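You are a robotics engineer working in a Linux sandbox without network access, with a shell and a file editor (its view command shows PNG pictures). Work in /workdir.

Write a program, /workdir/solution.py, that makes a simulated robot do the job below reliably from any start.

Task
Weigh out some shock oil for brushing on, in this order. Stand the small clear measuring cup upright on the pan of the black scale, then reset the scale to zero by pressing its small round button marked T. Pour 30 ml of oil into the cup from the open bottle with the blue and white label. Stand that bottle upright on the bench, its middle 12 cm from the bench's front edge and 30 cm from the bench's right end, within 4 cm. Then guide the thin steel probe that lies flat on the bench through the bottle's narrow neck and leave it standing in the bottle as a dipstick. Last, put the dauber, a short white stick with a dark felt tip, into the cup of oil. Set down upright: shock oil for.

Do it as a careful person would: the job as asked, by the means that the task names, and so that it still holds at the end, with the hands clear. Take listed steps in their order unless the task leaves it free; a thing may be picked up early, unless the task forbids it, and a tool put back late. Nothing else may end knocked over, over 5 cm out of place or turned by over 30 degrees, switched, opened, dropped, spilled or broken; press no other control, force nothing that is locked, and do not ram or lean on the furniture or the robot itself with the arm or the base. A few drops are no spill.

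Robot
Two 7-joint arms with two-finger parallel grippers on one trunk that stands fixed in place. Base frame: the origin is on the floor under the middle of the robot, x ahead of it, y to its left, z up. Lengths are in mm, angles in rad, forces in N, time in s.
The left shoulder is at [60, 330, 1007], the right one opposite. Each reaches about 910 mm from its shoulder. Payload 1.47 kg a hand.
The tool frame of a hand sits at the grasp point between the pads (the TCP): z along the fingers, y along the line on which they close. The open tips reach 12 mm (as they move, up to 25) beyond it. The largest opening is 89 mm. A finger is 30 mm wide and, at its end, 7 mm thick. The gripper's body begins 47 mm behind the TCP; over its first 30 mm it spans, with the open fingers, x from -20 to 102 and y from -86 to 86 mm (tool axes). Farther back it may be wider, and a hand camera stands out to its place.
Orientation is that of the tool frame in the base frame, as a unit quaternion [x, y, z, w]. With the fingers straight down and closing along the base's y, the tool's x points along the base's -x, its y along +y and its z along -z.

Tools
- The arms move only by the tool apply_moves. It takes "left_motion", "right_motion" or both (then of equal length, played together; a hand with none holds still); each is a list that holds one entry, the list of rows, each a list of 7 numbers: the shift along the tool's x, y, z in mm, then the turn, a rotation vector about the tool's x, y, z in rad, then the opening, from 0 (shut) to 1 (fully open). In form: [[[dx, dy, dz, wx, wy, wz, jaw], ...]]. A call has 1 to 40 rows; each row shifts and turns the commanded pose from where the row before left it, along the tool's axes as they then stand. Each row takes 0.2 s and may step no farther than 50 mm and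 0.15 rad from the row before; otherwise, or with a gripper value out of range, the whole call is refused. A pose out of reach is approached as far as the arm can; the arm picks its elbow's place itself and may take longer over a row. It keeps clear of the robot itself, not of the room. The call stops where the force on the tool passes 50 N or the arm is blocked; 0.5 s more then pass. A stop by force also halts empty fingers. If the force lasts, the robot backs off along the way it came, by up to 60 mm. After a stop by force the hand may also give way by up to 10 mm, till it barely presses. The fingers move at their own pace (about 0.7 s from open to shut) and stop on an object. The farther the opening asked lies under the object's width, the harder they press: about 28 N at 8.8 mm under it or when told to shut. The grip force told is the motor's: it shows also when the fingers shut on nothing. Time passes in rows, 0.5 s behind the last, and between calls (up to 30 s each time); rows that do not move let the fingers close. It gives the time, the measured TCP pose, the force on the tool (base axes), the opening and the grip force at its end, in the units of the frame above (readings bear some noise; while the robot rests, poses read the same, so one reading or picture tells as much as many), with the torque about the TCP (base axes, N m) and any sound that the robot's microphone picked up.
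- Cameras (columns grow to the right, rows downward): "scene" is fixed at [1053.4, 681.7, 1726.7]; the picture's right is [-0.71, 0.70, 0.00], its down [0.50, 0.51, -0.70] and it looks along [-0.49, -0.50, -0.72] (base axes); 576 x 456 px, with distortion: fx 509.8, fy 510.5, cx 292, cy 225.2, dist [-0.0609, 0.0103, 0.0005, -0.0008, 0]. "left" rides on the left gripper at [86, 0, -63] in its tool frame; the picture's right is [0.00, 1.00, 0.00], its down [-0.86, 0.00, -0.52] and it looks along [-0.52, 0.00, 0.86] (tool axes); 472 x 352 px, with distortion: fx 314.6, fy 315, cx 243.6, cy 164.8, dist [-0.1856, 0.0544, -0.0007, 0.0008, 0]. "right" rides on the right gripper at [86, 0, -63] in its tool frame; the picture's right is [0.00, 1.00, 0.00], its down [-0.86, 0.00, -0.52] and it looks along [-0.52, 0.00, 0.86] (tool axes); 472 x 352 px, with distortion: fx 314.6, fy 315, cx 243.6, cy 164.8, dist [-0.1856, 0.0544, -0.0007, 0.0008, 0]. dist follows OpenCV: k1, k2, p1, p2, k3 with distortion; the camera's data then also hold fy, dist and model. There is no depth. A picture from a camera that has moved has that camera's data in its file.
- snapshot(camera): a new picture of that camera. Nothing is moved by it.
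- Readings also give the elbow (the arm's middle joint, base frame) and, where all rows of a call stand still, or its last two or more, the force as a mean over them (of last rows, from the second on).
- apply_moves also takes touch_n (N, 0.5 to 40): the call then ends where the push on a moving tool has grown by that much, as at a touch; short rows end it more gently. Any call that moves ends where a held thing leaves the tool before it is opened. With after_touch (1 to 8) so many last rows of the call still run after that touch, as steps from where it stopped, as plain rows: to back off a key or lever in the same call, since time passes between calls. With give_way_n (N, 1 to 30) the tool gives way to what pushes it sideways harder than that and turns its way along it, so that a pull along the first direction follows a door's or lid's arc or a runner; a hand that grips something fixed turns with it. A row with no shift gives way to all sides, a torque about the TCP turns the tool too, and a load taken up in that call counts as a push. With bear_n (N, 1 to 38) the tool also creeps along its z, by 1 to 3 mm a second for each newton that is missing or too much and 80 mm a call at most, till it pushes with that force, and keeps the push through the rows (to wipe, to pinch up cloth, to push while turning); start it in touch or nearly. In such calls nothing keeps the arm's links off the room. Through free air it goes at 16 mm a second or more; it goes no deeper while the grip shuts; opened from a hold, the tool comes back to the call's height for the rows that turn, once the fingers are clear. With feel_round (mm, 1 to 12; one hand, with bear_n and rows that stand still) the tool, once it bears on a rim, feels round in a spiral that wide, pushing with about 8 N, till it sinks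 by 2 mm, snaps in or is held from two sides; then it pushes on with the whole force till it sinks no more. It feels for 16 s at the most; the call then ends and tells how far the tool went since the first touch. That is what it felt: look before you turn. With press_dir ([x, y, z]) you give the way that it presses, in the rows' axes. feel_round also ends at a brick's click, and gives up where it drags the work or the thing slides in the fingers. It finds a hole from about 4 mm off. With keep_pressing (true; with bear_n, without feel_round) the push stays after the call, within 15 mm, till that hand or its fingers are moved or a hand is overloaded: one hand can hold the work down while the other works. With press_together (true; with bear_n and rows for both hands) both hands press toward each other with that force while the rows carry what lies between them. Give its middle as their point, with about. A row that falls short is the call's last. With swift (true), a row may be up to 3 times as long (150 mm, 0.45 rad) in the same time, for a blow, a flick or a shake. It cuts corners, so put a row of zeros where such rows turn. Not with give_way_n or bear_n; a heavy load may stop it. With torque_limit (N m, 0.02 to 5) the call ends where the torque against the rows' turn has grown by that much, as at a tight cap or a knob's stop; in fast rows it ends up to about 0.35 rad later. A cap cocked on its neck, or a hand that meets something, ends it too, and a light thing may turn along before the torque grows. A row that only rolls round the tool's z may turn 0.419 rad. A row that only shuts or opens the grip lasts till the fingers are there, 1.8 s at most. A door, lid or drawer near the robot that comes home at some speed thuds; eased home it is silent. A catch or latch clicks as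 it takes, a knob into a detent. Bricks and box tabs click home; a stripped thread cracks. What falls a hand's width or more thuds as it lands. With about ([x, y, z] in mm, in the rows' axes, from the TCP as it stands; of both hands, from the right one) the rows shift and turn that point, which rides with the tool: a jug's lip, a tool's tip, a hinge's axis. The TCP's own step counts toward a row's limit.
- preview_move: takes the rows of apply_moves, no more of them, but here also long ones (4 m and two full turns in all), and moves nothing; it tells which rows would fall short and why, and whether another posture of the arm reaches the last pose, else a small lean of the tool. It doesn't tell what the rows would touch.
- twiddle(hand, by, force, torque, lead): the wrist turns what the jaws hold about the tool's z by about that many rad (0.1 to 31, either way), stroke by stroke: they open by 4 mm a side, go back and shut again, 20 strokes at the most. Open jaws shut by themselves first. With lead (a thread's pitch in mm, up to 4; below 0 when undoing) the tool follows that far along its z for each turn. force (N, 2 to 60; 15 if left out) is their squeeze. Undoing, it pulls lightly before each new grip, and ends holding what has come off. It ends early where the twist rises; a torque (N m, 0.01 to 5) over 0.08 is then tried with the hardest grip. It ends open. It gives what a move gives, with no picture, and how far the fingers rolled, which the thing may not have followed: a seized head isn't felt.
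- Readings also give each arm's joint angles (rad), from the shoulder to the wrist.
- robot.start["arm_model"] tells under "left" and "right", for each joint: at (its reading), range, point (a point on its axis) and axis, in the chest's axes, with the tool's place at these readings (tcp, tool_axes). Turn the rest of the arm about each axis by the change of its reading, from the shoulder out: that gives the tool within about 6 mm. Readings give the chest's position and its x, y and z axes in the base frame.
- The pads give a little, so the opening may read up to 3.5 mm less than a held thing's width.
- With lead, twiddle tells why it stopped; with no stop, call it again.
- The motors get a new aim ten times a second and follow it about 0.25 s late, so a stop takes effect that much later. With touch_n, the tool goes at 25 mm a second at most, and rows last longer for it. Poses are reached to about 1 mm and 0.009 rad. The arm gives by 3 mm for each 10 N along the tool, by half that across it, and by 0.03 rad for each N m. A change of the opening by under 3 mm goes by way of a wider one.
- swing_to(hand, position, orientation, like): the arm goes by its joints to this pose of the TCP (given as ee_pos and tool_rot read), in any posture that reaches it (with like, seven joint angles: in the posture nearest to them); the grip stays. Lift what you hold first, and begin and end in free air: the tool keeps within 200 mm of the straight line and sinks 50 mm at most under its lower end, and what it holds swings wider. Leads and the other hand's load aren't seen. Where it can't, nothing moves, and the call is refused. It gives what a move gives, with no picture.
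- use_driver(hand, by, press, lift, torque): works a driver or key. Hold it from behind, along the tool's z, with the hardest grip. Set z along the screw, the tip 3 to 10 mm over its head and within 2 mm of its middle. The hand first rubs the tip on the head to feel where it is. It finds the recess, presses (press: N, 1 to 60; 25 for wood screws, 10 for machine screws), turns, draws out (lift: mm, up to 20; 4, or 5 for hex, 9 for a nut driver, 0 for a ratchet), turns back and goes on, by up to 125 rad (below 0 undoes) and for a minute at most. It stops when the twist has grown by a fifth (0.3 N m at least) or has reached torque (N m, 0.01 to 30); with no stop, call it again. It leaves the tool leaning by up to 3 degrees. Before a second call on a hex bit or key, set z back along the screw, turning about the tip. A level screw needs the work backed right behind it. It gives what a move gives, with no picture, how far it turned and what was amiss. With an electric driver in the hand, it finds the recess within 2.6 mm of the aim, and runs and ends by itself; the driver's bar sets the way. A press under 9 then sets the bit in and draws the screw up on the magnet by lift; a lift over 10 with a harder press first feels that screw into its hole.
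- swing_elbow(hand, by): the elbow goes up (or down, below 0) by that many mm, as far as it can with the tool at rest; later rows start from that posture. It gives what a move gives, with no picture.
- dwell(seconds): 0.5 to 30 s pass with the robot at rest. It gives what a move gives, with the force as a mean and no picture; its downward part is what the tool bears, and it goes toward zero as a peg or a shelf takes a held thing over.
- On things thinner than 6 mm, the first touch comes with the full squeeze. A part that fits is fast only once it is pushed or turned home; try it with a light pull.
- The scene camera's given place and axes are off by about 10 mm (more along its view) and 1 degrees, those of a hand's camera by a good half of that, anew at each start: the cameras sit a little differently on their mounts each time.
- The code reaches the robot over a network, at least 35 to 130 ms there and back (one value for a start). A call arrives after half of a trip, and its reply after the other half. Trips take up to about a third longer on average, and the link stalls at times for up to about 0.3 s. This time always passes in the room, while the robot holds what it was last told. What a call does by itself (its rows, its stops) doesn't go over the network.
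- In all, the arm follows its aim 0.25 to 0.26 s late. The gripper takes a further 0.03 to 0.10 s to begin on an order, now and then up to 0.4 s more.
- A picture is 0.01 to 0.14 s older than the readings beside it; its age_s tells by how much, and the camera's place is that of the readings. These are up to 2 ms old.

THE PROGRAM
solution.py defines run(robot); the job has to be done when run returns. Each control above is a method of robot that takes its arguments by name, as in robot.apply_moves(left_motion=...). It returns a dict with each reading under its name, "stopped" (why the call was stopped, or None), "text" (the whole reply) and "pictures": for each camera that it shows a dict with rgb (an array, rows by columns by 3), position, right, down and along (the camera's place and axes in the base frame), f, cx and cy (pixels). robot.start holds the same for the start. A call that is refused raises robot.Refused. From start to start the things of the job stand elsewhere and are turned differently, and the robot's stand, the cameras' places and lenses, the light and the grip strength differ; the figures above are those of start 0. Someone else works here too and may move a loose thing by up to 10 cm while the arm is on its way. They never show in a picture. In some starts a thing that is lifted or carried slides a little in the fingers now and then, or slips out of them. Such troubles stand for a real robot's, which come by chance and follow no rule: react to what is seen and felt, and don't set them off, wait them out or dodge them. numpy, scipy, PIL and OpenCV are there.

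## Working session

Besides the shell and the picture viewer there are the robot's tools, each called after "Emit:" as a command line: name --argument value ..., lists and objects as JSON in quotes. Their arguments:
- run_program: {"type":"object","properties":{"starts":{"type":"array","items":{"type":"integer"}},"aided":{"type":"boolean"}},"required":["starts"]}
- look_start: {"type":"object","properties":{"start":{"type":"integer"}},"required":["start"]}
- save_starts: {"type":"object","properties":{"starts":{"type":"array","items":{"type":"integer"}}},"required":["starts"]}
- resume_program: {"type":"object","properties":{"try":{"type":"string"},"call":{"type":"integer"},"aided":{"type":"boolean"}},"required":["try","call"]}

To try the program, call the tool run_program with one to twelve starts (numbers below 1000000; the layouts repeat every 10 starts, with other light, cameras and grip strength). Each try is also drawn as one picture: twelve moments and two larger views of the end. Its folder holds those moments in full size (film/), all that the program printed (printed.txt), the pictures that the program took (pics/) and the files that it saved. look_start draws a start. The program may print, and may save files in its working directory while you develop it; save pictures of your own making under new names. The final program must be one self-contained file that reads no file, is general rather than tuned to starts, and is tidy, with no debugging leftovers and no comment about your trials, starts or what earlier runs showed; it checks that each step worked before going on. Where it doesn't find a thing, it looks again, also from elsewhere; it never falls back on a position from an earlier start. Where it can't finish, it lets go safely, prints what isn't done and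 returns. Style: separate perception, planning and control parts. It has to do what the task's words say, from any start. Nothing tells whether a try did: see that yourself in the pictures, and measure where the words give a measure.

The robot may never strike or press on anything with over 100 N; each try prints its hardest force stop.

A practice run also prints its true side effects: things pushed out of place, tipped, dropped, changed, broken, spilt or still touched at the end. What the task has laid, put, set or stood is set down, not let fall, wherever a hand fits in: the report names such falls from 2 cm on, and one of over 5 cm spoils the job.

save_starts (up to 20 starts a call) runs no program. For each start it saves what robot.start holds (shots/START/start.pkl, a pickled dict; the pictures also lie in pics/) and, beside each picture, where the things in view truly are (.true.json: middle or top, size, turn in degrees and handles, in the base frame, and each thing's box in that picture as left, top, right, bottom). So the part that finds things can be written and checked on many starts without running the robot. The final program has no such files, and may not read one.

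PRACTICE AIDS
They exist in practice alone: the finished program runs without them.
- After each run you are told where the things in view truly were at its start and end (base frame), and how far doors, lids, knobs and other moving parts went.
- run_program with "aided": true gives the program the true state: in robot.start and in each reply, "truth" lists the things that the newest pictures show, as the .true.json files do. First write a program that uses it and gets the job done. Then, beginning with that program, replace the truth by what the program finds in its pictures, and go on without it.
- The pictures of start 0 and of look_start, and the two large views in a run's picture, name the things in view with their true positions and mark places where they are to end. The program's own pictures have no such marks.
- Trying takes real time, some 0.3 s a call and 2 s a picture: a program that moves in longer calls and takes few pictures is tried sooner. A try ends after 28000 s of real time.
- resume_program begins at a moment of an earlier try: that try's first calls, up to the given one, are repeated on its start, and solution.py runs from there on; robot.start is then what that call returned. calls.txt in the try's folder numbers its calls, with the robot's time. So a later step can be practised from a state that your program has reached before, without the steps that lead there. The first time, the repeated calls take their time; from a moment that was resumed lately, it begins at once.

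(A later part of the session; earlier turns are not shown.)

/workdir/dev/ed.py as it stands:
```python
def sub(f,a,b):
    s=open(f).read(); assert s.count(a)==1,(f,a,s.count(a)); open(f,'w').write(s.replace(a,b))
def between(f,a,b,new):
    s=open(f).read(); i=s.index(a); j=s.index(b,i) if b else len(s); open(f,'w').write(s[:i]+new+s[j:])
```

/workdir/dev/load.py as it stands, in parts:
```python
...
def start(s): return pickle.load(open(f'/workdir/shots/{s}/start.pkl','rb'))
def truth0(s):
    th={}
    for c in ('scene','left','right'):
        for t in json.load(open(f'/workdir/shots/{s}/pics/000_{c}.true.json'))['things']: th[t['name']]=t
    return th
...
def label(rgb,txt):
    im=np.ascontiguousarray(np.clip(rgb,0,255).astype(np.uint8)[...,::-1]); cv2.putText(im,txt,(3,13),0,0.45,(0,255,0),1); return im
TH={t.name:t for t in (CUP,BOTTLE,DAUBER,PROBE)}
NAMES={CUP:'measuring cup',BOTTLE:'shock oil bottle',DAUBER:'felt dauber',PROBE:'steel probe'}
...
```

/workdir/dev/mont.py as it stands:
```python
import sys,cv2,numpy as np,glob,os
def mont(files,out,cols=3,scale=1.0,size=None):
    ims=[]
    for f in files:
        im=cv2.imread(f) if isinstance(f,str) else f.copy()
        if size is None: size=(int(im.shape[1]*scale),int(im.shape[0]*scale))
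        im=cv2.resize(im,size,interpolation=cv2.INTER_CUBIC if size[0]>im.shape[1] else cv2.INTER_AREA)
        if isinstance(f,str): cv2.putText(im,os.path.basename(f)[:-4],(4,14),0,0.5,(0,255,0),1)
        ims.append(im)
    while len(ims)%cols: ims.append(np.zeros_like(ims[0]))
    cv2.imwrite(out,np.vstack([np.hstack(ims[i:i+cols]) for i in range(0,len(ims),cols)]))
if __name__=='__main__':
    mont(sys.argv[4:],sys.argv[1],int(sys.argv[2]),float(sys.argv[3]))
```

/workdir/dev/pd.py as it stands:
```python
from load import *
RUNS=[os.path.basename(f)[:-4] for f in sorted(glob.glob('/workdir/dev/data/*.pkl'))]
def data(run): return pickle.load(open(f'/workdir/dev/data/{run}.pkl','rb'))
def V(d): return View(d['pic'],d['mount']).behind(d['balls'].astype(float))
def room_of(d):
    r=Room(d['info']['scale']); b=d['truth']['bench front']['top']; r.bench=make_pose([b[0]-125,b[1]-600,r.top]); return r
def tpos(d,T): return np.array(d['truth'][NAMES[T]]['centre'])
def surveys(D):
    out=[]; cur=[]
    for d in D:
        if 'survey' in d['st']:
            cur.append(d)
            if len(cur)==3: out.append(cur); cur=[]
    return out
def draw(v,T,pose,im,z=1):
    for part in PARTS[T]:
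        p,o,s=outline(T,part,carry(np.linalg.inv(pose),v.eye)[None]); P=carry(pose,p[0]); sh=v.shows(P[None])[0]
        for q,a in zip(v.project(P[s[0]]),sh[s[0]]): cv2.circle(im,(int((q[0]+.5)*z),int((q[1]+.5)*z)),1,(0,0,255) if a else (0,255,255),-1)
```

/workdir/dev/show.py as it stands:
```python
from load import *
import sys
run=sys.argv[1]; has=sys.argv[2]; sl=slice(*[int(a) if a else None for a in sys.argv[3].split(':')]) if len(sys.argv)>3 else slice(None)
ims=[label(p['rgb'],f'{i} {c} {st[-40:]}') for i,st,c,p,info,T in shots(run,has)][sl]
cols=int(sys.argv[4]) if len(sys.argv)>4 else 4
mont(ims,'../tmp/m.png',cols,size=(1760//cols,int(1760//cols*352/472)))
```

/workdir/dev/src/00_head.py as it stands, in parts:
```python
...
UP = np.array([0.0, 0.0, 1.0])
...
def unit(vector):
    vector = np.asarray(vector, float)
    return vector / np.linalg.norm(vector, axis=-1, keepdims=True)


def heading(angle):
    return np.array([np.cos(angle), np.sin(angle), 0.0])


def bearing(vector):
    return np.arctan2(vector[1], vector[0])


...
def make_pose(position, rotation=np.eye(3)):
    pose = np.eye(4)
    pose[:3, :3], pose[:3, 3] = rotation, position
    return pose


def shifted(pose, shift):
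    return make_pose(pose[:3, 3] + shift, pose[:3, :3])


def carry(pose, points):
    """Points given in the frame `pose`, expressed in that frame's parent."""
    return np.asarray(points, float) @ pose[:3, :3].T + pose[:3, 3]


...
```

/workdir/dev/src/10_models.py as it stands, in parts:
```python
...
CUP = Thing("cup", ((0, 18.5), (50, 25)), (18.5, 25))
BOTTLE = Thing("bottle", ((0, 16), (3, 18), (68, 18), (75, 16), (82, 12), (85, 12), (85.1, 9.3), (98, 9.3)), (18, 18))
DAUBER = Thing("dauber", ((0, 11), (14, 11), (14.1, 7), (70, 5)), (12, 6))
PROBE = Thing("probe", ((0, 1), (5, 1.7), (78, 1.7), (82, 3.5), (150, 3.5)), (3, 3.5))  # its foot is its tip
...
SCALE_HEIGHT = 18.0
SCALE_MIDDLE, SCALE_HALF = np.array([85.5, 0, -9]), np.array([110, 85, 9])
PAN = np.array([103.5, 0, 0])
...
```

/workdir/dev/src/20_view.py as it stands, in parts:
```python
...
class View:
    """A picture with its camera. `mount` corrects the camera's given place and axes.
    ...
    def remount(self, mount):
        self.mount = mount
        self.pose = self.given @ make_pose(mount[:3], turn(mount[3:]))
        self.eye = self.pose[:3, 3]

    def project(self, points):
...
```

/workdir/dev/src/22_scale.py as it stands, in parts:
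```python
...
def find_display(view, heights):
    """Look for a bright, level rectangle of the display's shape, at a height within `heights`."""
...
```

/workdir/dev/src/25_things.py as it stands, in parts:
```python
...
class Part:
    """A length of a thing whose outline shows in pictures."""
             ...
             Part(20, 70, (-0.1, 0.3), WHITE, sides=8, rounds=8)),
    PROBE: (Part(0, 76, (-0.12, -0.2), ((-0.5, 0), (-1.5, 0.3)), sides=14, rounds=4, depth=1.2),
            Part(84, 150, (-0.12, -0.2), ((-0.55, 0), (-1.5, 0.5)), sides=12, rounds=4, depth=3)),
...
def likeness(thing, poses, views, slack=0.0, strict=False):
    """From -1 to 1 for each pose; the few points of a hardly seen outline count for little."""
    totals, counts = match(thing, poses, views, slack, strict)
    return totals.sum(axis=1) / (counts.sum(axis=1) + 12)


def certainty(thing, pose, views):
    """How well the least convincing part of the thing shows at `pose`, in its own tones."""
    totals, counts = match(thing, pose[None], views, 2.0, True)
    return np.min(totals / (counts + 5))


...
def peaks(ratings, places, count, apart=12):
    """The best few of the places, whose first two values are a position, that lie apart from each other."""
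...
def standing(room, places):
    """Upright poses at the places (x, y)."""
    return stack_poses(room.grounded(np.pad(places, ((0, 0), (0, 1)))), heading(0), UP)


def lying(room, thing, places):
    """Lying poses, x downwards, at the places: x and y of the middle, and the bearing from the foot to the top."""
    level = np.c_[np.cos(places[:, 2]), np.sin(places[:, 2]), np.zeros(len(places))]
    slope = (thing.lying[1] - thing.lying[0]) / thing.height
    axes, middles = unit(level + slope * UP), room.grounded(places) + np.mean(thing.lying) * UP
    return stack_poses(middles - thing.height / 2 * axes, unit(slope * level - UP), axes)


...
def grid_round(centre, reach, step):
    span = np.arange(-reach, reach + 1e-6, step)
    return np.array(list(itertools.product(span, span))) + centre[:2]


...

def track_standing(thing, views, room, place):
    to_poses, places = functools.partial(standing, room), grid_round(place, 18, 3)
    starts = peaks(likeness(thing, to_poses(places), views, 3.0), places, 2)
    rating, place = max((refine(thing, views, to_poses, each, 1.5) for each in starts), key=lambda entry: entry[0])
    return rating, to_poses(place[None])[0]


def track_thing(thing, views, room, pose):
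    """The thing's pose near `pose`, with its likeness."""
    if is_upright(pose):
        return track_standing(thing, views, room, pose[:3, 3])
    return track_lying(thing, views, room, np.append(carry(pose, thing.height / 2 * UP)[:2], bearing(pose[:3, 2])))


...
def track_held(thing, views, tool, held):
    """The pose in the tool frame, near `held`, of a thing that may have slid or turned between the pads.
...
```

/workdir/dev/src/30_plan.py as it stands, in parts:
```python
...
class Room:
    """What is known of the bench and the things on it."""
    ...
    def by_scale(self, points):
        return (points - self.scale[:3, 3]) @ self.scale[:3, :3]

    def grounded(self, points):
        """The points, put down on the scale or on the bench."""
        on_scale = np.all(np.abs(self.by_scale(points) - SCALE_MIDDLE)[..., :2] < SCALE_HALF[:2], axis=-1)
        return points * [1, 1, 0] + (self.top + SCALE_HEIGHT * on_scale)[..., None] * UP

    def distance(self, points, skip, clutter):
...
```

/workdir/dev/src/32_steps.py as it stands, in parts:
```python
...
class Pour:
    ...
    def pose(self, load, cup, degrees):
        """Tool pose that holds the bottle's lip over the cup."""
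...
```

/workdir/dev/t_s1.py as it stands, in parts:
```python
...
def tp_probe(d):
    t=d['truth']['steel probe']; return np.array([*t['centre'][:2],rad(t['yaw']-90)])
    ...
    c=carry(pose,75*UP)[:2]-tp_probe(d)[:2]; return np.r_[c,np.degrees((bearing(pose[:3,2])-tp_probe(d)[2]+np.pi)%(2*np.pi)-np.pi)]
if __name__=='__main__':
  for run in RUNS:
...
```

```bash
cd /workdir/dev; cat > t_h.py <<'E'
from pd import *
import sys
def groups(D):
    out=[]
    for d in D:
        if d['info']['load'] and not 'survey' in d['st']:
            (h,(n,p)),=d['info']['load'].items(); tool=d['info']['pose'][h]
            if out and np.allclose(out[-1][1],tool,atol=0.3) and out[-1][0]==(h,n): out[-1][3].append(d)
            else: out.append([(h,n),tool,p,[d]])
    return out
if __name__=='__main__':
  for run in sys.argv[2:] or RUNS:
    o=[]
    for (h,n),tool,p,ds in groups(data(run)):
        T=TH[n]
        if n!=sys.argv[1]: continue
        t=ds[-1]['truth'][NAMES[T]]
        views=[V(d) for d in ds]
        r,q=track_held(T,views,tool,p)
        e=(carry(tool@q,T.height/2*UP)-t['centre'])@(tool@p)[:3,:3]
        tilt=np.degrees(np.arccos(np.clip((tool@q)[2,2],-1,1)))
        o.append(f"{ds[0]['i']}{''.join('o' if d['cam']==h else 'w' for d in ds)} {r:.2f} {e.round().astype(int)} {tilt-t['tilt']:.0f}".replace('[ ','[').replace('  ',' '))
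    print(run,' | '.join(o))
E
time python3 t_h.py cup;  python3 t_h.py bottle 12.8 12.4 11.2 12.5
```

```text
11.2 59o 0.38 [0 0 -1] 0 | 61o 0.44 [-1 0 0] 0
11.6 57o 0.41 [1 1 0] 0 | 59o 0.47 [0 1 0] 0
12.16 70o 0.39 [0 1 -1] -1 | 72o 0.49 [0 0 0] -1
12.3 
12.4 69o 0.39 [0 -1 -5] 1 | 71o 0.47 [-2 0 -1] 0
12.5 65o 0.39 [1 0 -1] 0 | 67o 0.50 [0 1 -1] 0
12.7 78o 0.32 [1 0 -2] -0 | 80o 0.45 [-1 0 0] -1
12.8 61o 0.41 [2 -1 0] 0 | 63o 0.50 [0 -1 0] 0
8 72o 0.46 [1 0 -2] 0
9.0 71o 0.38 [0 1 -2] -1 | 73o 0.43 [0 0 -1] -1
9.1 71o 0.36 [2 0 -3] 1 | 73o 0.45 [0 0 -1] 0
12.8 89o 0.39 [0 0 4] -1 | 112o 0.45 [-1 0 1] 4 | 115wo 0.44 [1 -1 0] 1 | 119o 0.39 [1 -1 0] -0 | 133o 0.36 [0 -1 1] -0 | 140w 0.22 [-1 0 -2] 1 | 146ow 0.27 [0 -1 0] -1 | 159o 0.30 [-1 0 1] -2 | 168w 0.16 [0 0 -2] 1 | 172o 0.32 [1 -1 1] -0 | 175w 0.16 [0 0 -2] 0 | 183o 0.43 [2 -1 1] 1 | 187o 0.45 [1 0 1] -0
12.4 100o 0.47 [-1 -1 2] 0 | 105wo 0.33 [-1 -1 0] 1 | 109o 0.42 [-1 -1 2] -0 | 119wo 0.37 [-3 1 1] -4 | 126w 0.04 [-1  1 -42] 0 | 136o 0.30 [-1 -1 2] 0 | 147w 0.00 [0 0 0] -0 | 149o 0.29 [-1 -1 1] -0 | 154w 0.07 [0 1 1] 0 | 162o 0.30 [-1 -1 1] 0 | 173o 0.44 [-1 0 2] 0 | 179o 0.45 [-1 -1 2] 0
11.2 88o 0.45 [0 0 2] 0 | 91wo 0.47 [0 1 2] 1 | 95o 0.41 [0 1 2] -0 | 105w 0.35 [0 0 -2] 0 | 109o 0.39 [-1 1 1] -0 | 112w 0.32 [-1 0 -3] -1 | 122o 0.32 [-1 0 1] 0 | 133wo 0.34 [-1 1 1] -1 | 140wo 0.31 [-1 2 0] -3 | 159o 0.43 [0 0 2] 0 | 165o 0.45 [0 1 1] 0
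12.5 99o 0.46 [0 0 1] 0 | 104wo 0.45 [1 0 1] 1 | 108o 0.39 [0 1 -1] -0 | 112w 0.38 [0 1 -2] -0 | 122o 0.37 [1 1 1] -0 | 133w 0.26 [-2 0 -2] -0 | 135o 0.30 [0 0 4] 0 | 140w 0.26 [0 1 1] 0 | 148o 0.31 [0 1 0] 0 | 161o 0.34 [0 1 0] -0 | 168w 0.24 [-1 1 0] 0 | 172o 0.41 [0 1 1] 0 | 178o 0.47 [1 1 1] 0
real	0m10.112s
user	0m9.640s
sys	0m0.603s
```

```bash
cd /workdir/dev; python3 t_h.py probe; python3 t_h.py dauber; python3 show.py 12.8 stand_probe : 4
```

```text
11.2 189o 0.23 [3 0 1] -1 | 194ww 0.25 [-3 -1 4] 0 | 200w 0.23 [-17  0  6] 6 | 203w 0.24 [1 0 1] 8 | 207w 0.21 [12 0 -8] 5
11.6 228o 0.21 [2 -2 -4] 0
12.16 196o 0.21 [1 1 -2] 0 | 234o 0.21 [2 1 -1] 1 | 271o 0.20 [4 0 1] 1
12.3 
12.4 202o 0.23 [1 0 -2] -0 | 205ww 0.38 [-5 0 3] 2 | 212w 0.33 [-5 0 2] 3 | 214w 0.33 [-1 0 2] 0 | 219w 0.22 [13 -1 -8] 5
12.5 198o 0.22 [1 2 0] 0 | 203ww 0.40 [-2 -1 2] 2 | 207w 0.33 [-1 0 1] 1 | 209w 0.34 [0 2 -2] 0 | 213w 0.24 [-8 2 15] 8
12.7 204o 0.24 [2 0 -1] 0 | 207ww 0.38 [-1 0 2] 0 | 213w 0.29 [-5 0 4] 4 | 216w 0.33 [0 0 0] 0 | 219w 0.22 [10 0 -4] 6
12.8 205o 0.23 [1 -1 -1] -0 | 208ww 0.47 [-1 0 -1] -1 | 213w 0.50 [0 -2 4] -0 | 217w 0.45 [-1 0 0] -0 | 222w 0.27 [8 1 1] 6
8 
9.0 235o 0.22 [2 2 -2] 0 | 240w 0.37 [1 0 0] 0
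9.1 234o 0.22 [1 1 -3] -0 | 239w 0.20 [-12  2 15] 1
11.2 223o 0.16 [1 0 -6] -1 | 252o 0.17 [-2 -1 -35] 18 | 279o 0.15 [ 0  2 -34] 14 | 284wo 0.39 [2 -2 -2] 1 | 289w 0.18 [ 2 -1 -35] -0
11.6 
12.16 
12.3 
12.4 236o 0.21 [ 0 -2 -46] 17 | 241wo 0.31 [0 -2 -1] -0 | 247w 0.12 [-4 0 -4] 0
12.5 229o 0.16 [ 5  1 -24] 1 | 236wo 0.35 [1 -1 0] 0 | 240w 0.12 [-6 0 -5] -1
12.7 248o 0.18 [ 3  0 -45] 15 | 251wo 0.31 [2 -3 -2] 3 | 255w 0.11 [-4 1 -5] 1
12.8 237o 0.16 [-6  0 -13] 16 | 240wo 0.32 [-1 0 1] 3 | 244w 0.12 [ 1  0 -24] 1
8 
9.0 
9.1 
```

View /workdir/tmp/m.png

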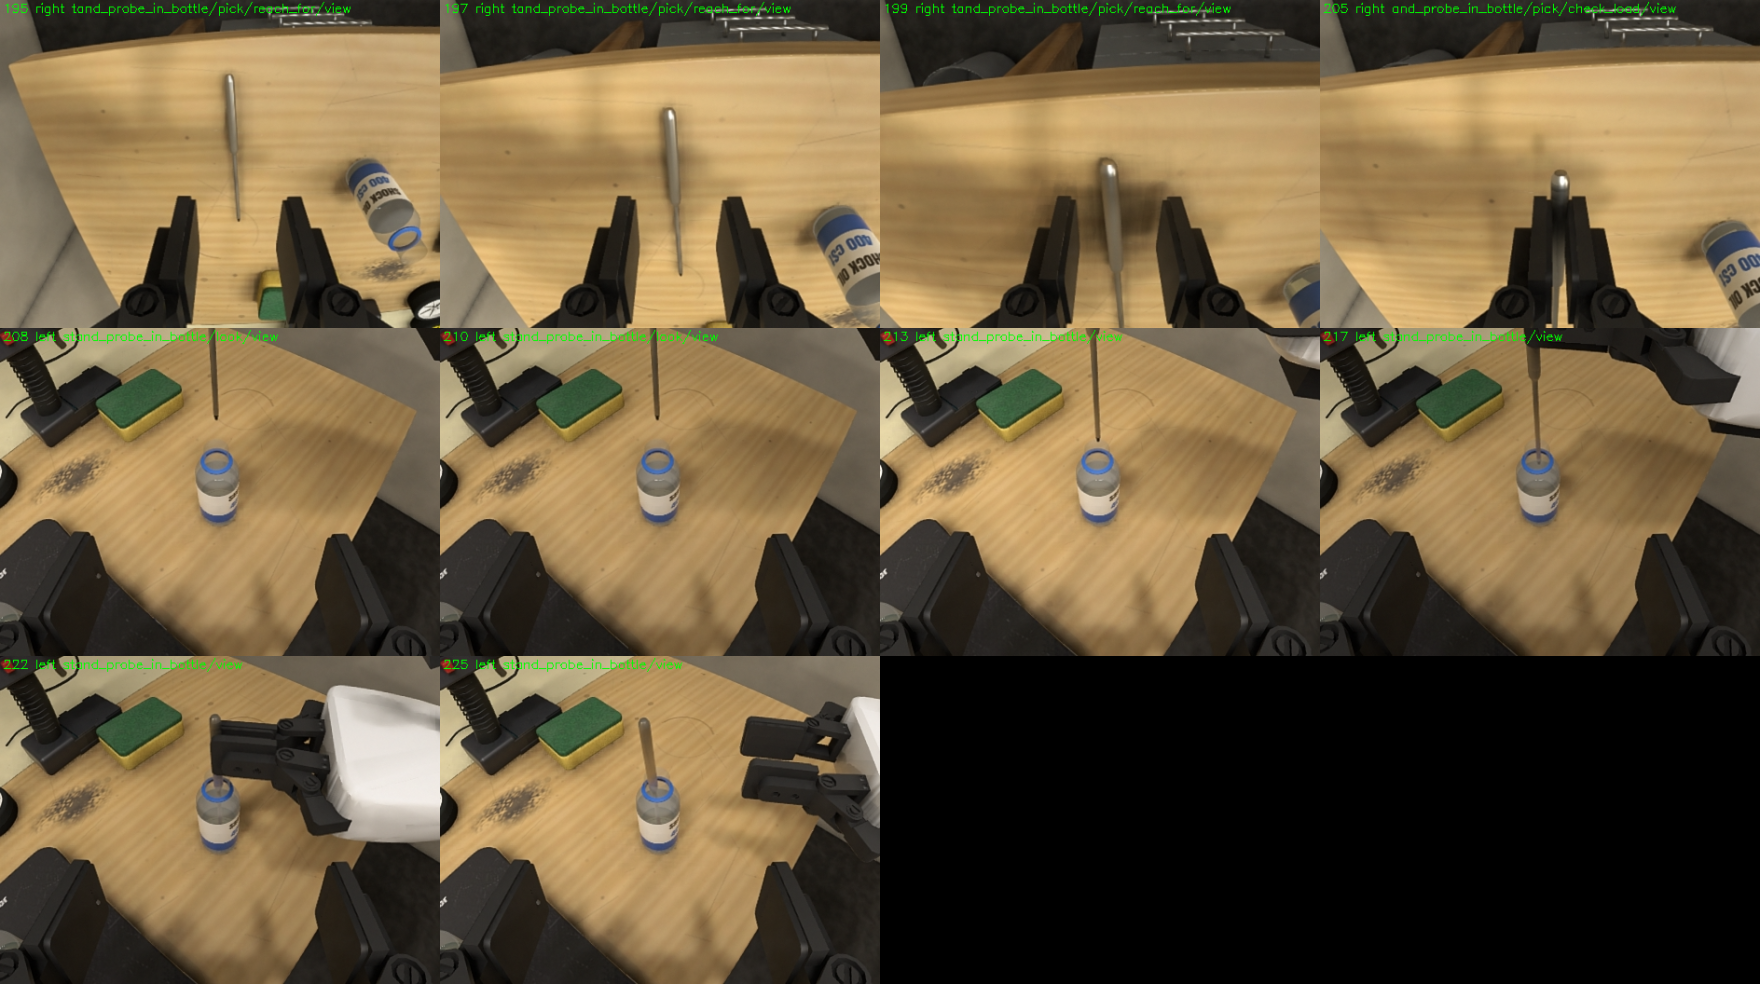

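```bash
cd /workdir/dev; cat > t_h2.py <<'E'
from t_h import *
ims=[]
for run in RUNS:
    for (h,n),tool,p,ds in groups(data(run)):
        if n!='probe' or all(d['cam']==h for d in ds): continue
        T=PROBE; t=ds[-1]['truth'][NAMES[T]]; views=[V(d) for d in ds]
        true_tip=np.array(t['centre'])-75*(tool@p)[:3,2]
        if true_tip[2]<955: continue
        r,q=track_held(T,views,tool,p); room=room_of(ds[0]); tb=tpos(ds[-1],BOTTLE)
        rb,b=track_standing(BOTTLE,views,room,tb)
        print(run,ds[0]['i'],len(ds),round(r,2),'tip',((tool@q)[:3,3]-true_tip).round(1),'bottle',round(rb,2),(b[:2,3]-tb[:2]).round(1),'toolyaw',yp(tool),'looks',[(round(np.degrees(bearing(true_tip-v.eye))),round(np.degrees(np.arcsin(unit(v.eye-true_tip)[2]))),round(np.linalg.norm(true_tip-v.eye))) for v in views],'tilt',t['tilt'])
        im=label(ds[0]['pic']['rgb'],run); im=cv2.resize(im,None,fx=3,fy=3,interpolation=cv2.INTER_CUBIC); draw(views[0],T,tool@q,im,3); draw(views[0],BOTTLE,b,im,3)
        c=(views[0].project(true_tip)*3).astype(int); im=np.pad(im,((300,300),(300,300),(0,0))); ims.append(im[c[1]+300-270:c[1]+300+300,c[0]+300-110:c[0]+300+110])
mont(ims,'../tmp/m.png',8)
E
python3 t_h2.py
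```

```text
11.2 194 2 0.25 tip [-1.   2.4  3.7] bottle 0.5 [ 1.1 -0.4] toolyaw (87, 0) looks [(-57, 22, 274), (-6, 22, 275)] tilt 0
11.2 200 1 0.23 tip [ 1.3 24.8  6.2] bottle 0.45 [1.9 0. ] toolyaw (87, 0) looks [(-6, 27, 283)] tilt 0
12.4 205 2 0.38 tip [-0.4  1.8  3.3] bottle 0.49 [0.8 0.8] toolyaw (92, 0) looks [(-54, 45, 181), (-4, 45, 182)] tilt 0
12.4 212 1 0.33 tip [0.  1.  2.1] bottle 0.45 [0.4 1.5] toolyaw (92, 0) looks [(-4, 50, 199)] tilt 0
12.5 203 2 0.4 tip [-0.9  0.5  1.9] bottle 0.5 [-0.4  0. ] toolyaw (92, 0) looks [(-55, 47, 204), (-5, 47, 203)] tilt 0
12.5 207 1 0.33 tip [ 0.2 -0.5  1.4] bottle 0.45 [ 0.  -0.4] toolyaw (92, 0) looks [(-5, 51, 219)] tilt 0
12.7 207 2 0.38 tip [0.3 0.4 1.5] bottle 0.5 [0.4 0. ] toolyaw (87, 0) looks [(-57, 45, 193), (-8, 45, 193)] tilt 0
12.7 213 1 0.29 tip [-0.   0.2  4.2] bottle 0.45 [0. 0.] toolyaw (87, 0) looks [(-7, 50, 210)] tilt 0
12.8 208 2 0.47 tip [ 0.9  1.  -0.6] bottle 0.5 [0.  2.2] toolyaw (31, 1) looks [(-50, 44, 196), (-50, 44, 197)] tilt 1
12.8 213 1 0.5 tip [-1.2  2.1  3.7] bottle 0.48 [0.  1.5] toolyaw (31, 1) looks [(-50, 48, 213)] tilt 1
9.0 240 1 0.37 tip [ 0.3 -1.8  0.5] bottle 0.48 [-0.4 -0.4] toolyaw (88, 0) looks [(-59, 23, 326)] tilt 0
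9.1 239 1 0.2 tip [ 1.4 13.5 14.6] bottle 0.45 [-0.4  0.4] toolyaw (92, 0) looks [(-53, 21, 311)] tilt 0
```

View /workdir/tmp/m.png

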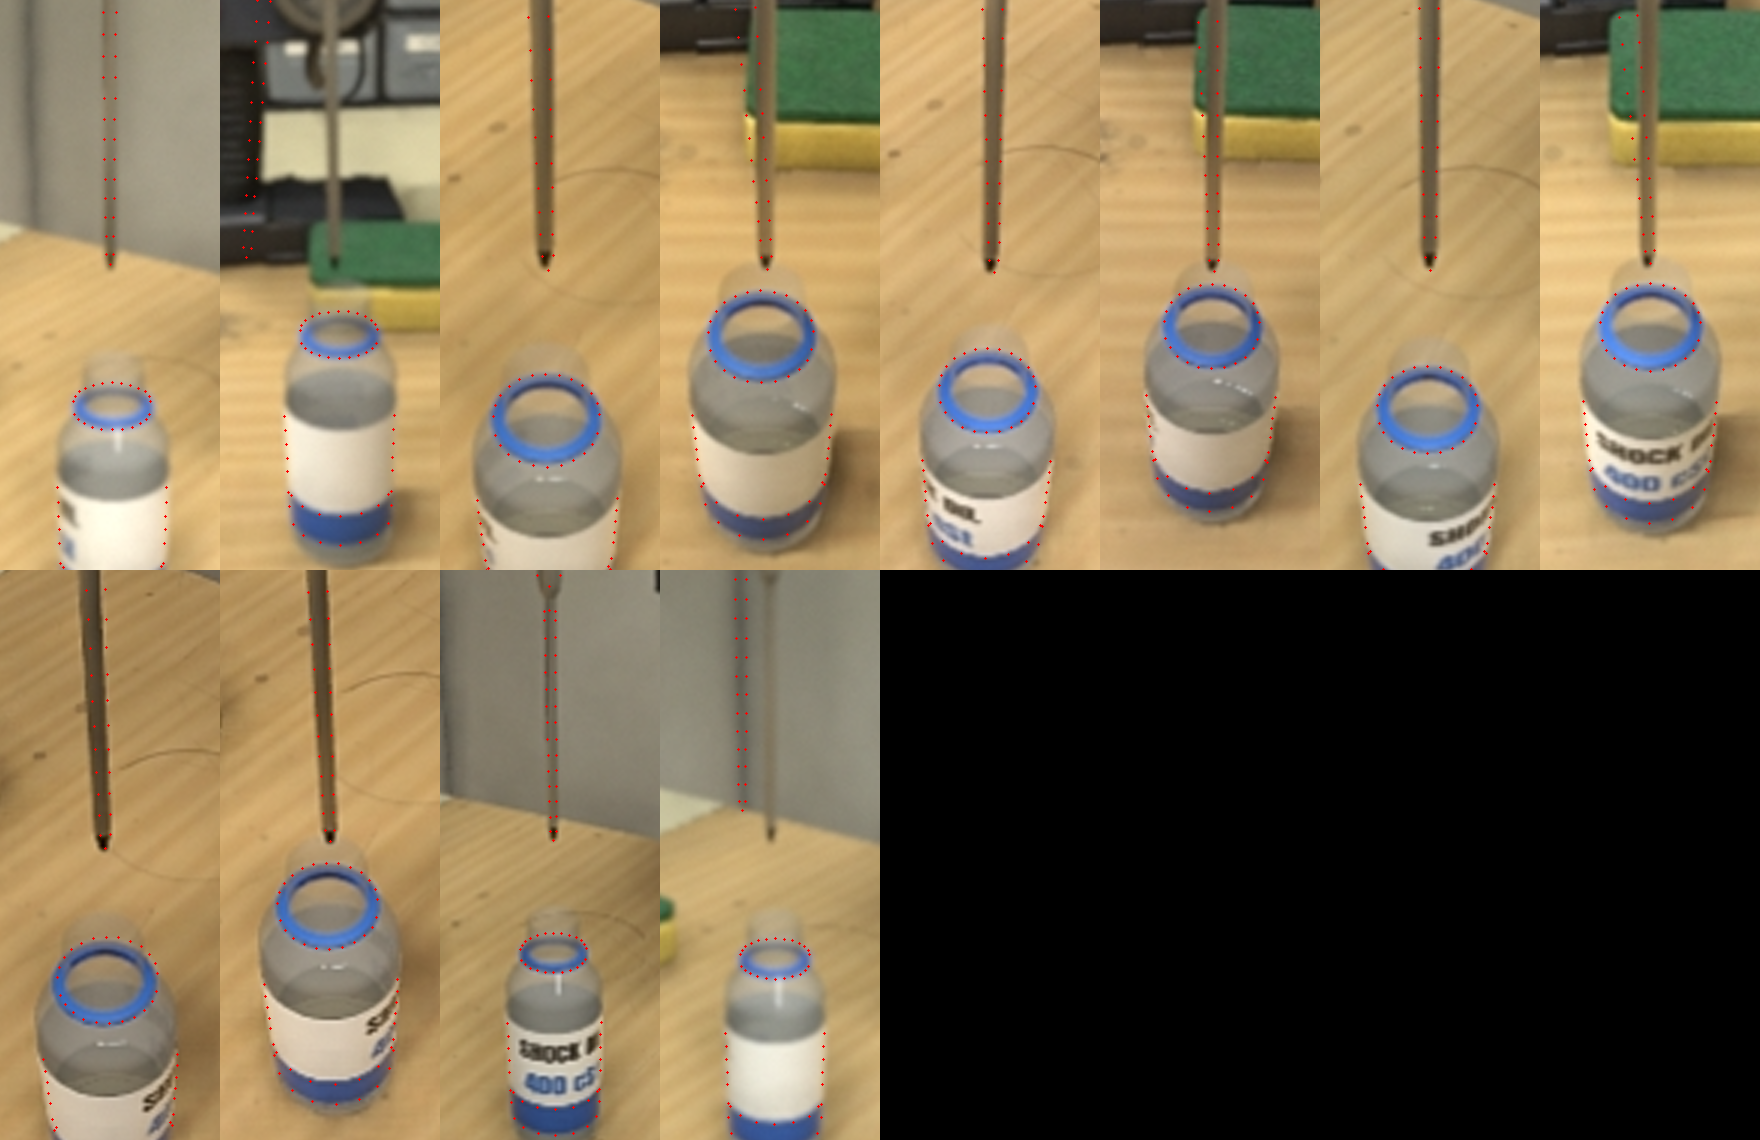

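```bash
cd /workdir/dev; cat > t_sc.py <<'E'
from load import *
ims=[]; rng=np.random.default_rng(0)
for s in range(20):
    st=start(s); th=truth0(s); v=View(st['pictures']['scene'])
    scale=make_pose(np.array(th['kitchen scale pan']['top'])-PAN); room=Room(scale)
    sg=find_display(v,(700,1050))
    if sg is None: print(s,'no display'); continue
    seen=v.pose[:3,:3].T@unit(sg.frame[:3,3]-v.eye); want=v.pose[:3,:3].T@unit(scale[:3,3]-v.eye)
    v.remount(np.r_[0,0,0,np.cross(seen,want)])
    o=[]
    for T in (CUP,BOTTLE,DAUBER):
        if NAMES[T] not in th: continue
        p=np.array(th[NAMES[T]]['centre'])
        def best(p,strict):
            pl=grid_round(p,12,2); r=likeness(T,standing(room,pl),[v],0,strict); return r.max(),pl[r.argmax()]-p[:2]
        a,e=best(p,False); b,_=best(p,True)
        fs=[p+np.r_[heading(a_)[:2]*60,0] for a_ in np.arange(0,6.28,0.8)]
        o.append(f"{T.name} {a:.2f} {b:.2f} {e.astype(int)} | {max(best(f,False)[0] for f in fs):.2f} {max(best(f,True)[0] for f in fs):.2f}")
    print(s,v.eye.round(),np.degrees(np.linalg.norm(v.mount)).round(1),'   '.join(o))
    if s<6: ims.append(label(st['pictures']['scene']['rgb'],str(s)))
mont(ims,'../tmp/m.png',3)
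E
python3 t_sc.py
```

```text
0 [1053.  682. 1727.] 1.0 cup 0.31 0.25 [6 2] | 0.14 -0.04   bottle 0.35 0.25 [2 6] | 0.11 0.03   dauber 0.41 0.25 [ 4 12] | 0.18 0.03
1 [ 824.  911. 1725.] 1.0 cup 0.38 0.28 [ 6 -2] | 0.21 0.09   bottle 0.35 0.23 [2 2] | 0.13 -0.01   dauber 0.40 0.25 [2 4] | 0.13 -0.03
2 [ 908. -630. 1718.] 1.2 cup 0.25 0.11 [8 4] | 0.15 0.02   bottle 0.28 0.11 [ 4 -2] | 0.24 0.10   dauber 0.37 0.14 [ 2 -4] | 0.20 0.03
3 [ 896.  917. 1585.] 0.8 cup 0.35 0.23 [4 2] | 0.23 0.07   bottle 0.39 0.26 [2 6] | 0.07 -0.04   dauber 0.42 0.26 [0 6] | 0.18 0.05
4 [1175. -339. 1734.] 0.8 cup 0.21 0.07 [2 2] | 0.32 0.17   bottle 0.27 0.05 [-2 -4] | 0.09 0.00   dauber 0.38 0.18 [-6 -8] | 0.20 0.11
5 [1037.  624. 1853.] 1.5 cup 0.30 0.26 [ 2 -2] | 0.15 0.01   bottle 0.33 0.23 [4 0] | 0.07 -0.04   dauber 0.33 0.24 [2 4] | 0.05 -0.06
6 [ 947. -618. 1744.] 1.0 cup 0.22 0.08 [4 6] | 0.17 0.05   bottle 0.25 0.04 [-4  2] | 0.22 0.06   dauber 0.35 0.05 [-8  2] | 0.16 -0.04
7 [1010. -696. 1581.] 0.7 cup 0.26 0.06 [8 4] | 0.43 0.15   bottle 0.28 0.05 [2 0] | 0.11 0.02   dauber 0.30 0.14 [-4  2] | 0.28 0.04
8 no display
9 [1045. 1242. 1779.] 2.3 cup 0.42 0.22 [0 0] | 0.26 0.09   bottle 0.36 0.22 [-2  0] | 0.11 -0.03   dauber 0.47 0.39 [0 2] | 0.22 0.14
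10 [ 809.  895. 1678.] 0.5 cup 0.33 0.21 [ 0 -4] | 0.18 0.08   bottle 0.34 0.18 [0 0] | 0.09 -0.03   dauber 0.34 0.28 [-2  0] | 0.23 0.03
11 [ 930.  886. 1707.] 0.9 cup 0.31 0.20 [ 6 -4] | 0.21 0.07   bottle 0.34 0.19 [4 2] | 0.15 0.04   dauber 0.38 0.23 [6 2] | 0.19 -0.03
12 [ 624. -793. 1596.] 1.4 cup 0.21 0.08 [ 6 -2] | 0.20 0.08   bottle 0.22 0.06 [-4 -6] | 0.11 0.03   dauber 0.34 0.12 [ -6 -10] | 0.22 0.02
13 [ 754. -596. 1806.] 0.1 cup 0.25 0.17 [10  4] | 0.19 0.04   bottle 0.26 0.09 [4 2] | 0.12 0.02   dauber 0.32 0.16 [-2  0] | 0.22 0.08
14 [ 549. 1041. 1623.] 1.1 cup 0.38 0.38 [ 2 -4] | 0.37 0.16   bottle 0.36 0.23 [-2  0] | 0.14 0.01   dauber 0.41 0.33 [-2 -2] | 0.26 0.05
15 [ 882. -611. 1712.] 2.5 cup 0.24 0.04 [6 2] | 0.17 0.04   bottle 0.24 0.02 [-2 -4] | 0.26 0.17   dauber 0.36 0.09 [-4 -4] | 0.19 0.01
16 [ 915.  884. 1679.] 1.2 cup 0.35 0.23 [ 2 -6] | 0.26 0.09   bottle 0.38 0.23 [2 0] | 0.16 0.06   dauber 0.35 0.21 [0 0] | 0.06 -0.08
17 [ 664. -776. 1625.] 1.1 cup 0.23 0.11 [-6  6] | 0.43 0.20   bottle 0.26 0.10 [ 0 -2] | 0.11 0.03   dauber 0.34 0.16 [-6  0] | 0.25 0.07
18 [1203.  813. 1602.] 0.9 cup 0.39 0.20 [ 2 -2] | 0.25 0.07   bottle 0.41 0.33 [4 4] | 0.09 0.02   dauber 0.45 0.28 [0 4] | 0.16 0.07
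19 [1052. -274. 1870.] 1.3 cup 0.24 0.21 [6 6] | 0.23 0.11   bottle 0.25 0.07 [4 2] | 0.10 -0.01   dauber 0.30 0.26 [2 2] | 0.29 0.07
```

View /workdir/tmp/m.png

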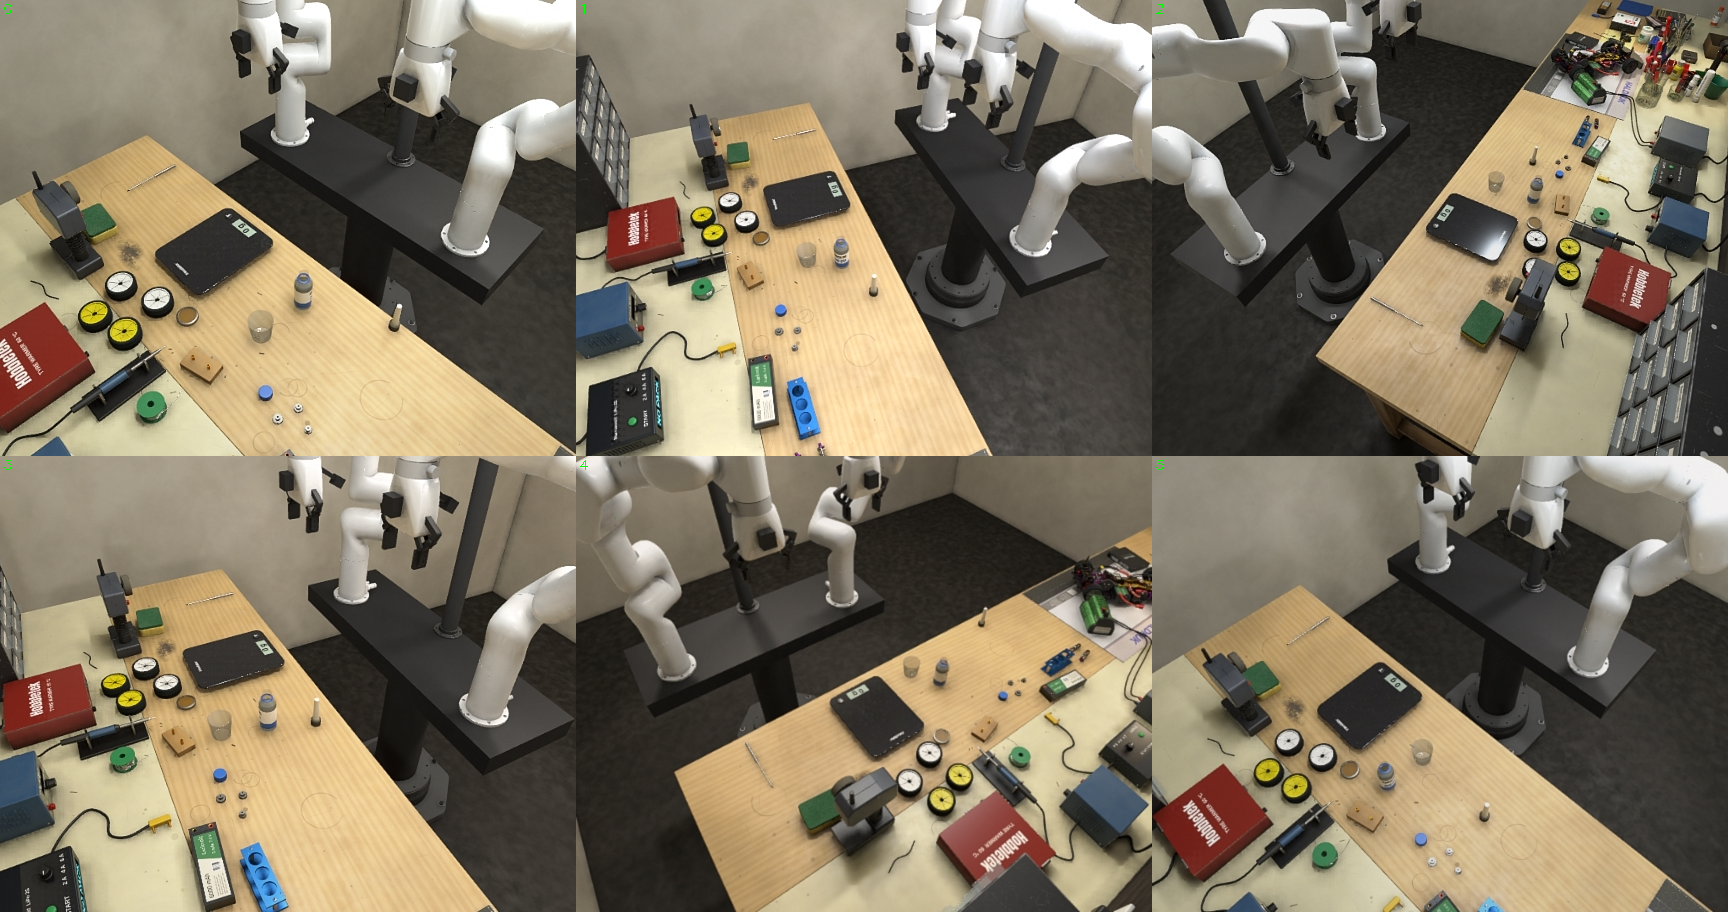

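```bash
cd /workdir/dev; python3 - <<'E'
from ed import *
f='src/25_things.py'
sub(f,'''    PROBE: (Part(0, 76, (-0.12, -0.2), ((-0.5, 0), (-1.5, 0.3)), sides=14, rounds=4, depth=1.2),''','''    PROBE: (Part(0, 76, (-0.12, -0.2), ((-0.5, 0), (-1.5, 0.3)), sides=14, rounds=8, depth=1.2),''')
E
cat > t_th.py <<'E'
from t_s1 import *
import collections
R=collections.defaultdict(lambda:[[],[],[],[]]); rng=np.random.default_rng(0)
for run in RUNS:
    for d in data(run):
        st=d['st']; key=None
        if 'reach_for' in st: T={'stand_cup':CUP,'pour_oil':BOTTLE,'stand_pro':PROBE,'put_daube':DAUBER}.get(st[:9].rstrip('/'),None); key='reach'
        elif st=='stand_cup_on_pan/view' or st.startswith('reset_scale/look') or st.startswith('pour_oil/look') or (st=='pour_oil/view' and d['cam']=='right') or st.startswith('put_dauber_in_cup/look'): T=CUP; key=st[:12]+d['cam'][0]
        elif st=='stand_bottle/view' or st.startswith('stand_probe_in_bottle/look'): T=BOTTLE; key=st[:12]
        if key is None or T is None: continue
        v=V(d); room=room_of(d)
        pose=lying(room,T,tp_probe(d)[None])[0] if T is PROBE else standing(room,tpos(d,T)[None,:2])[0]
        r,p=track_thing(T,[v],room,pose); e=R[T.name,key]; e[0].append(r); e[1].append(certainty(T,p,[v]))
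        for k in range(2):
            r,p=track_thing(T,[v],room,shifted(pose,heading(rng.uniform(0,6.3))*rng.uniform(45,90)))
            if np.linalg.norm(p[:3,3]-pose[:3,3])>10: e[2].append(r); e[3].append(certainty(T,p,[v]))
for k,e in R.items(): print(k,len(e[0]),'like',np.percentile(e[0],[0,10,50]),'| abs',np.percentile(e[2],[50,90,100]),' cert',np.percentile(e[1],[0,10,50]),'| abs',np.percentile(e[3],[50,90,100]))
E
time python3 t_th.py
```

```text
('cup', 'reach') 32 like [0.37 0.41 0.45] | abs [0.1  0.21 0.34]  cert [0.28 0.37 0.46] | abs [-0.04  0.11  0.22]
('cup', 'stand_cup_onl') 11 like [0.29 0.34 0.47] | abs [0.18 0.26 0.28]  cert [-0.09 -0.09 -0.09] | abs [-0.09 -0.06  0.09]
('cup', 'reset_scale/r') 10 like [0.4  0.41 0.43] | abs [0.2  0.3  0.33]  cert [-0.05 -0.01  0.04] | abs [-0.09 -0.03 -0.02]
('bottle', 'reach') 36 like [0.35 0.36 0.41] | abs [0.05 0.11 0.17]  cert [-0.08 -0.08  0.  ] | abs [-0.08 -0.    0.  ]
('cup', 'pour_oil/loor') 10 like [0.41 0.41 0.45] | abs [0.2  0.28 0.42]  cert [-0.04 -0.04 -0.01] | abs [-0.06  0.    0.03]
('cup', 'pour_oil/vier') 45 like [0.36 0.38 0.42] | abs [0.22 0.29 0.42]  cert [-0.09 -0.05  0.13] | abs [-0.07 -0.02  0.04]
('bottle', 'stand_bottle') 9 like [0.42 0.42 0.44] | abs [0.05 0.13 0.16]  cert [0.16 0.16 0.18] | abs [-0.08 -0.07 -0.07]
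('probe', 'reach') 33 like [0.36 0.37 0.42] | abs [0.08 0.25 0.31]  cert [0.41 0.43 0.46] | abs [-0.    0.12  0.33]
('bottle', 'stand_probe_') 12 like [0.45 0.45 0.46] | abs [0.05 0.13 0.15]  cert [0.22 0.23 0.33] | abs [-0.08 -0.08 -0.05]
('dauber', 'reach') 21 like [0.23 0.29 0.33] | abs [0.05 0.22 0.25]  cert [0.07 0.12 0.15] | abs [-0.08 -0.06 -0.01]
('cup', 'put_dauber_ir') 5 like [0.41 0.41 0.42] | abs [0.18 0.22 0.34]  cert [0.08 0.11 0.18] | abs [-0.07 -0.03 -0.01]
real	0m47.109s
user	0m43.103s
sys	0m3.103s
```

```bash
cd /workdir/dev; python3 - <<'E'
from ed import *
f='src/25_things.py'
sub(f,'''def track_standing(thing, views, room, place):
    to_poses, places = functools.partial(standing, room), grid_round(place, 18, 3)
    starts = peaks(likeness(thing, to_poses(places), views, 3.0), places, 2)
''','''def track_standing(thing, views, room, place):
    """A thing on the scale is sought all over the pan, any other one close to `place`."""
    places = grid_round(carry(room.scale, PAN), 78, 3) if room.on_scale(place) else grid_round(place, 18, 3)
    to_poses = functools.partial(standing, room)
    starts = peaks(likeness(thing, to_poses(places), views, 3.0), places, 3)
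''')
f='src/30_plan.py'
sub(f,'''    def grounded(self, points):
        """The points, put down on the scale or on the bench."""
        on_scale = np.all(np.abs(self.by_scale(points) - SCALE_MIDDLE)[..., :2] < SCALE_HALF[:2], axis=-1)
        return points * [1, 1, 0] + (self.top + SCALE_HEIGHT * on_scale)[..., None] * UP
''','''    def on_scale(self, points):
        return np.all(np.abs(self.by_scale(points) - SCALE_MIDDLE)[..., :2] < SCALE_HALF[:2], axis=-1)

    def grounded(self, points):
        """The points, put down on the scale or on the bench."""
        return points * [1, 1, 0] + (self.top + SCALE_HEIGHT * self.on_scale(points))[..., None] * UP
''')
E
cat > t_th2.py <<'E'
from t_s1 import *
import collections
R=collections.defaultdict(list)
for run in RUNS:
    for d in data(run):
        st=d['st']; T=CUP
        if not (st=='stand_cup_on_pan/view' or st.startswith('reset_scale') or st.startswith('pour_oil/look') or (st=='pour_oil/view' and d['cam']=='right') or st.startswith('put_dauber_in_cup/look')): continue
        v=V(d); room=room_of(d); pose=standing(room,tpos(d,T)[None,:2])[0]
        r,p=track_thing(T,[v],room,pose); R[st[:16]+d['cam'][0]].append((r,np.linalg.norm((p-pose)[:3,3])))
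for k,e in R.items(): e=np.array(e); print(k,len(e),np.percentile(e[:,0],[0,10,50]),np.sort(e[:,1])[-6:])
E
time python3 t_th2.py; python3 show.py 12.8 put_dauber : 4
```

```text
stand_cup_on_panl 11 [0.28 0.29 0.48] [ 1.01  1.01  1.34  1.65  6.24 41.85]
reset_scale/viewr 10 [0.16 0.16 0.18] [45.39 56.41 56.52 56.6  67.24 70.36]
reset_scale/lookr 10 [0.4  0.41 0.43] [1.63 1.64 1.72 2.12 2.44 2.57]
pour_oil/look/vir 10 [0.41 0.41 0.45] [1.42 1.8  1.86 2.34 2.39 2.53]
pour_oil/viewr 45 [0.36 0.38 0.42] [ 3.16  3.31 68.44 69.95 70.36 82.49]
put_dauber_in_cur 5 [0.41 0.41 0.42] [0.64 1.37 1.67 1.83 2.55]
real	0m23.092s
user	0m18.948s
sys	0m3.931s
```

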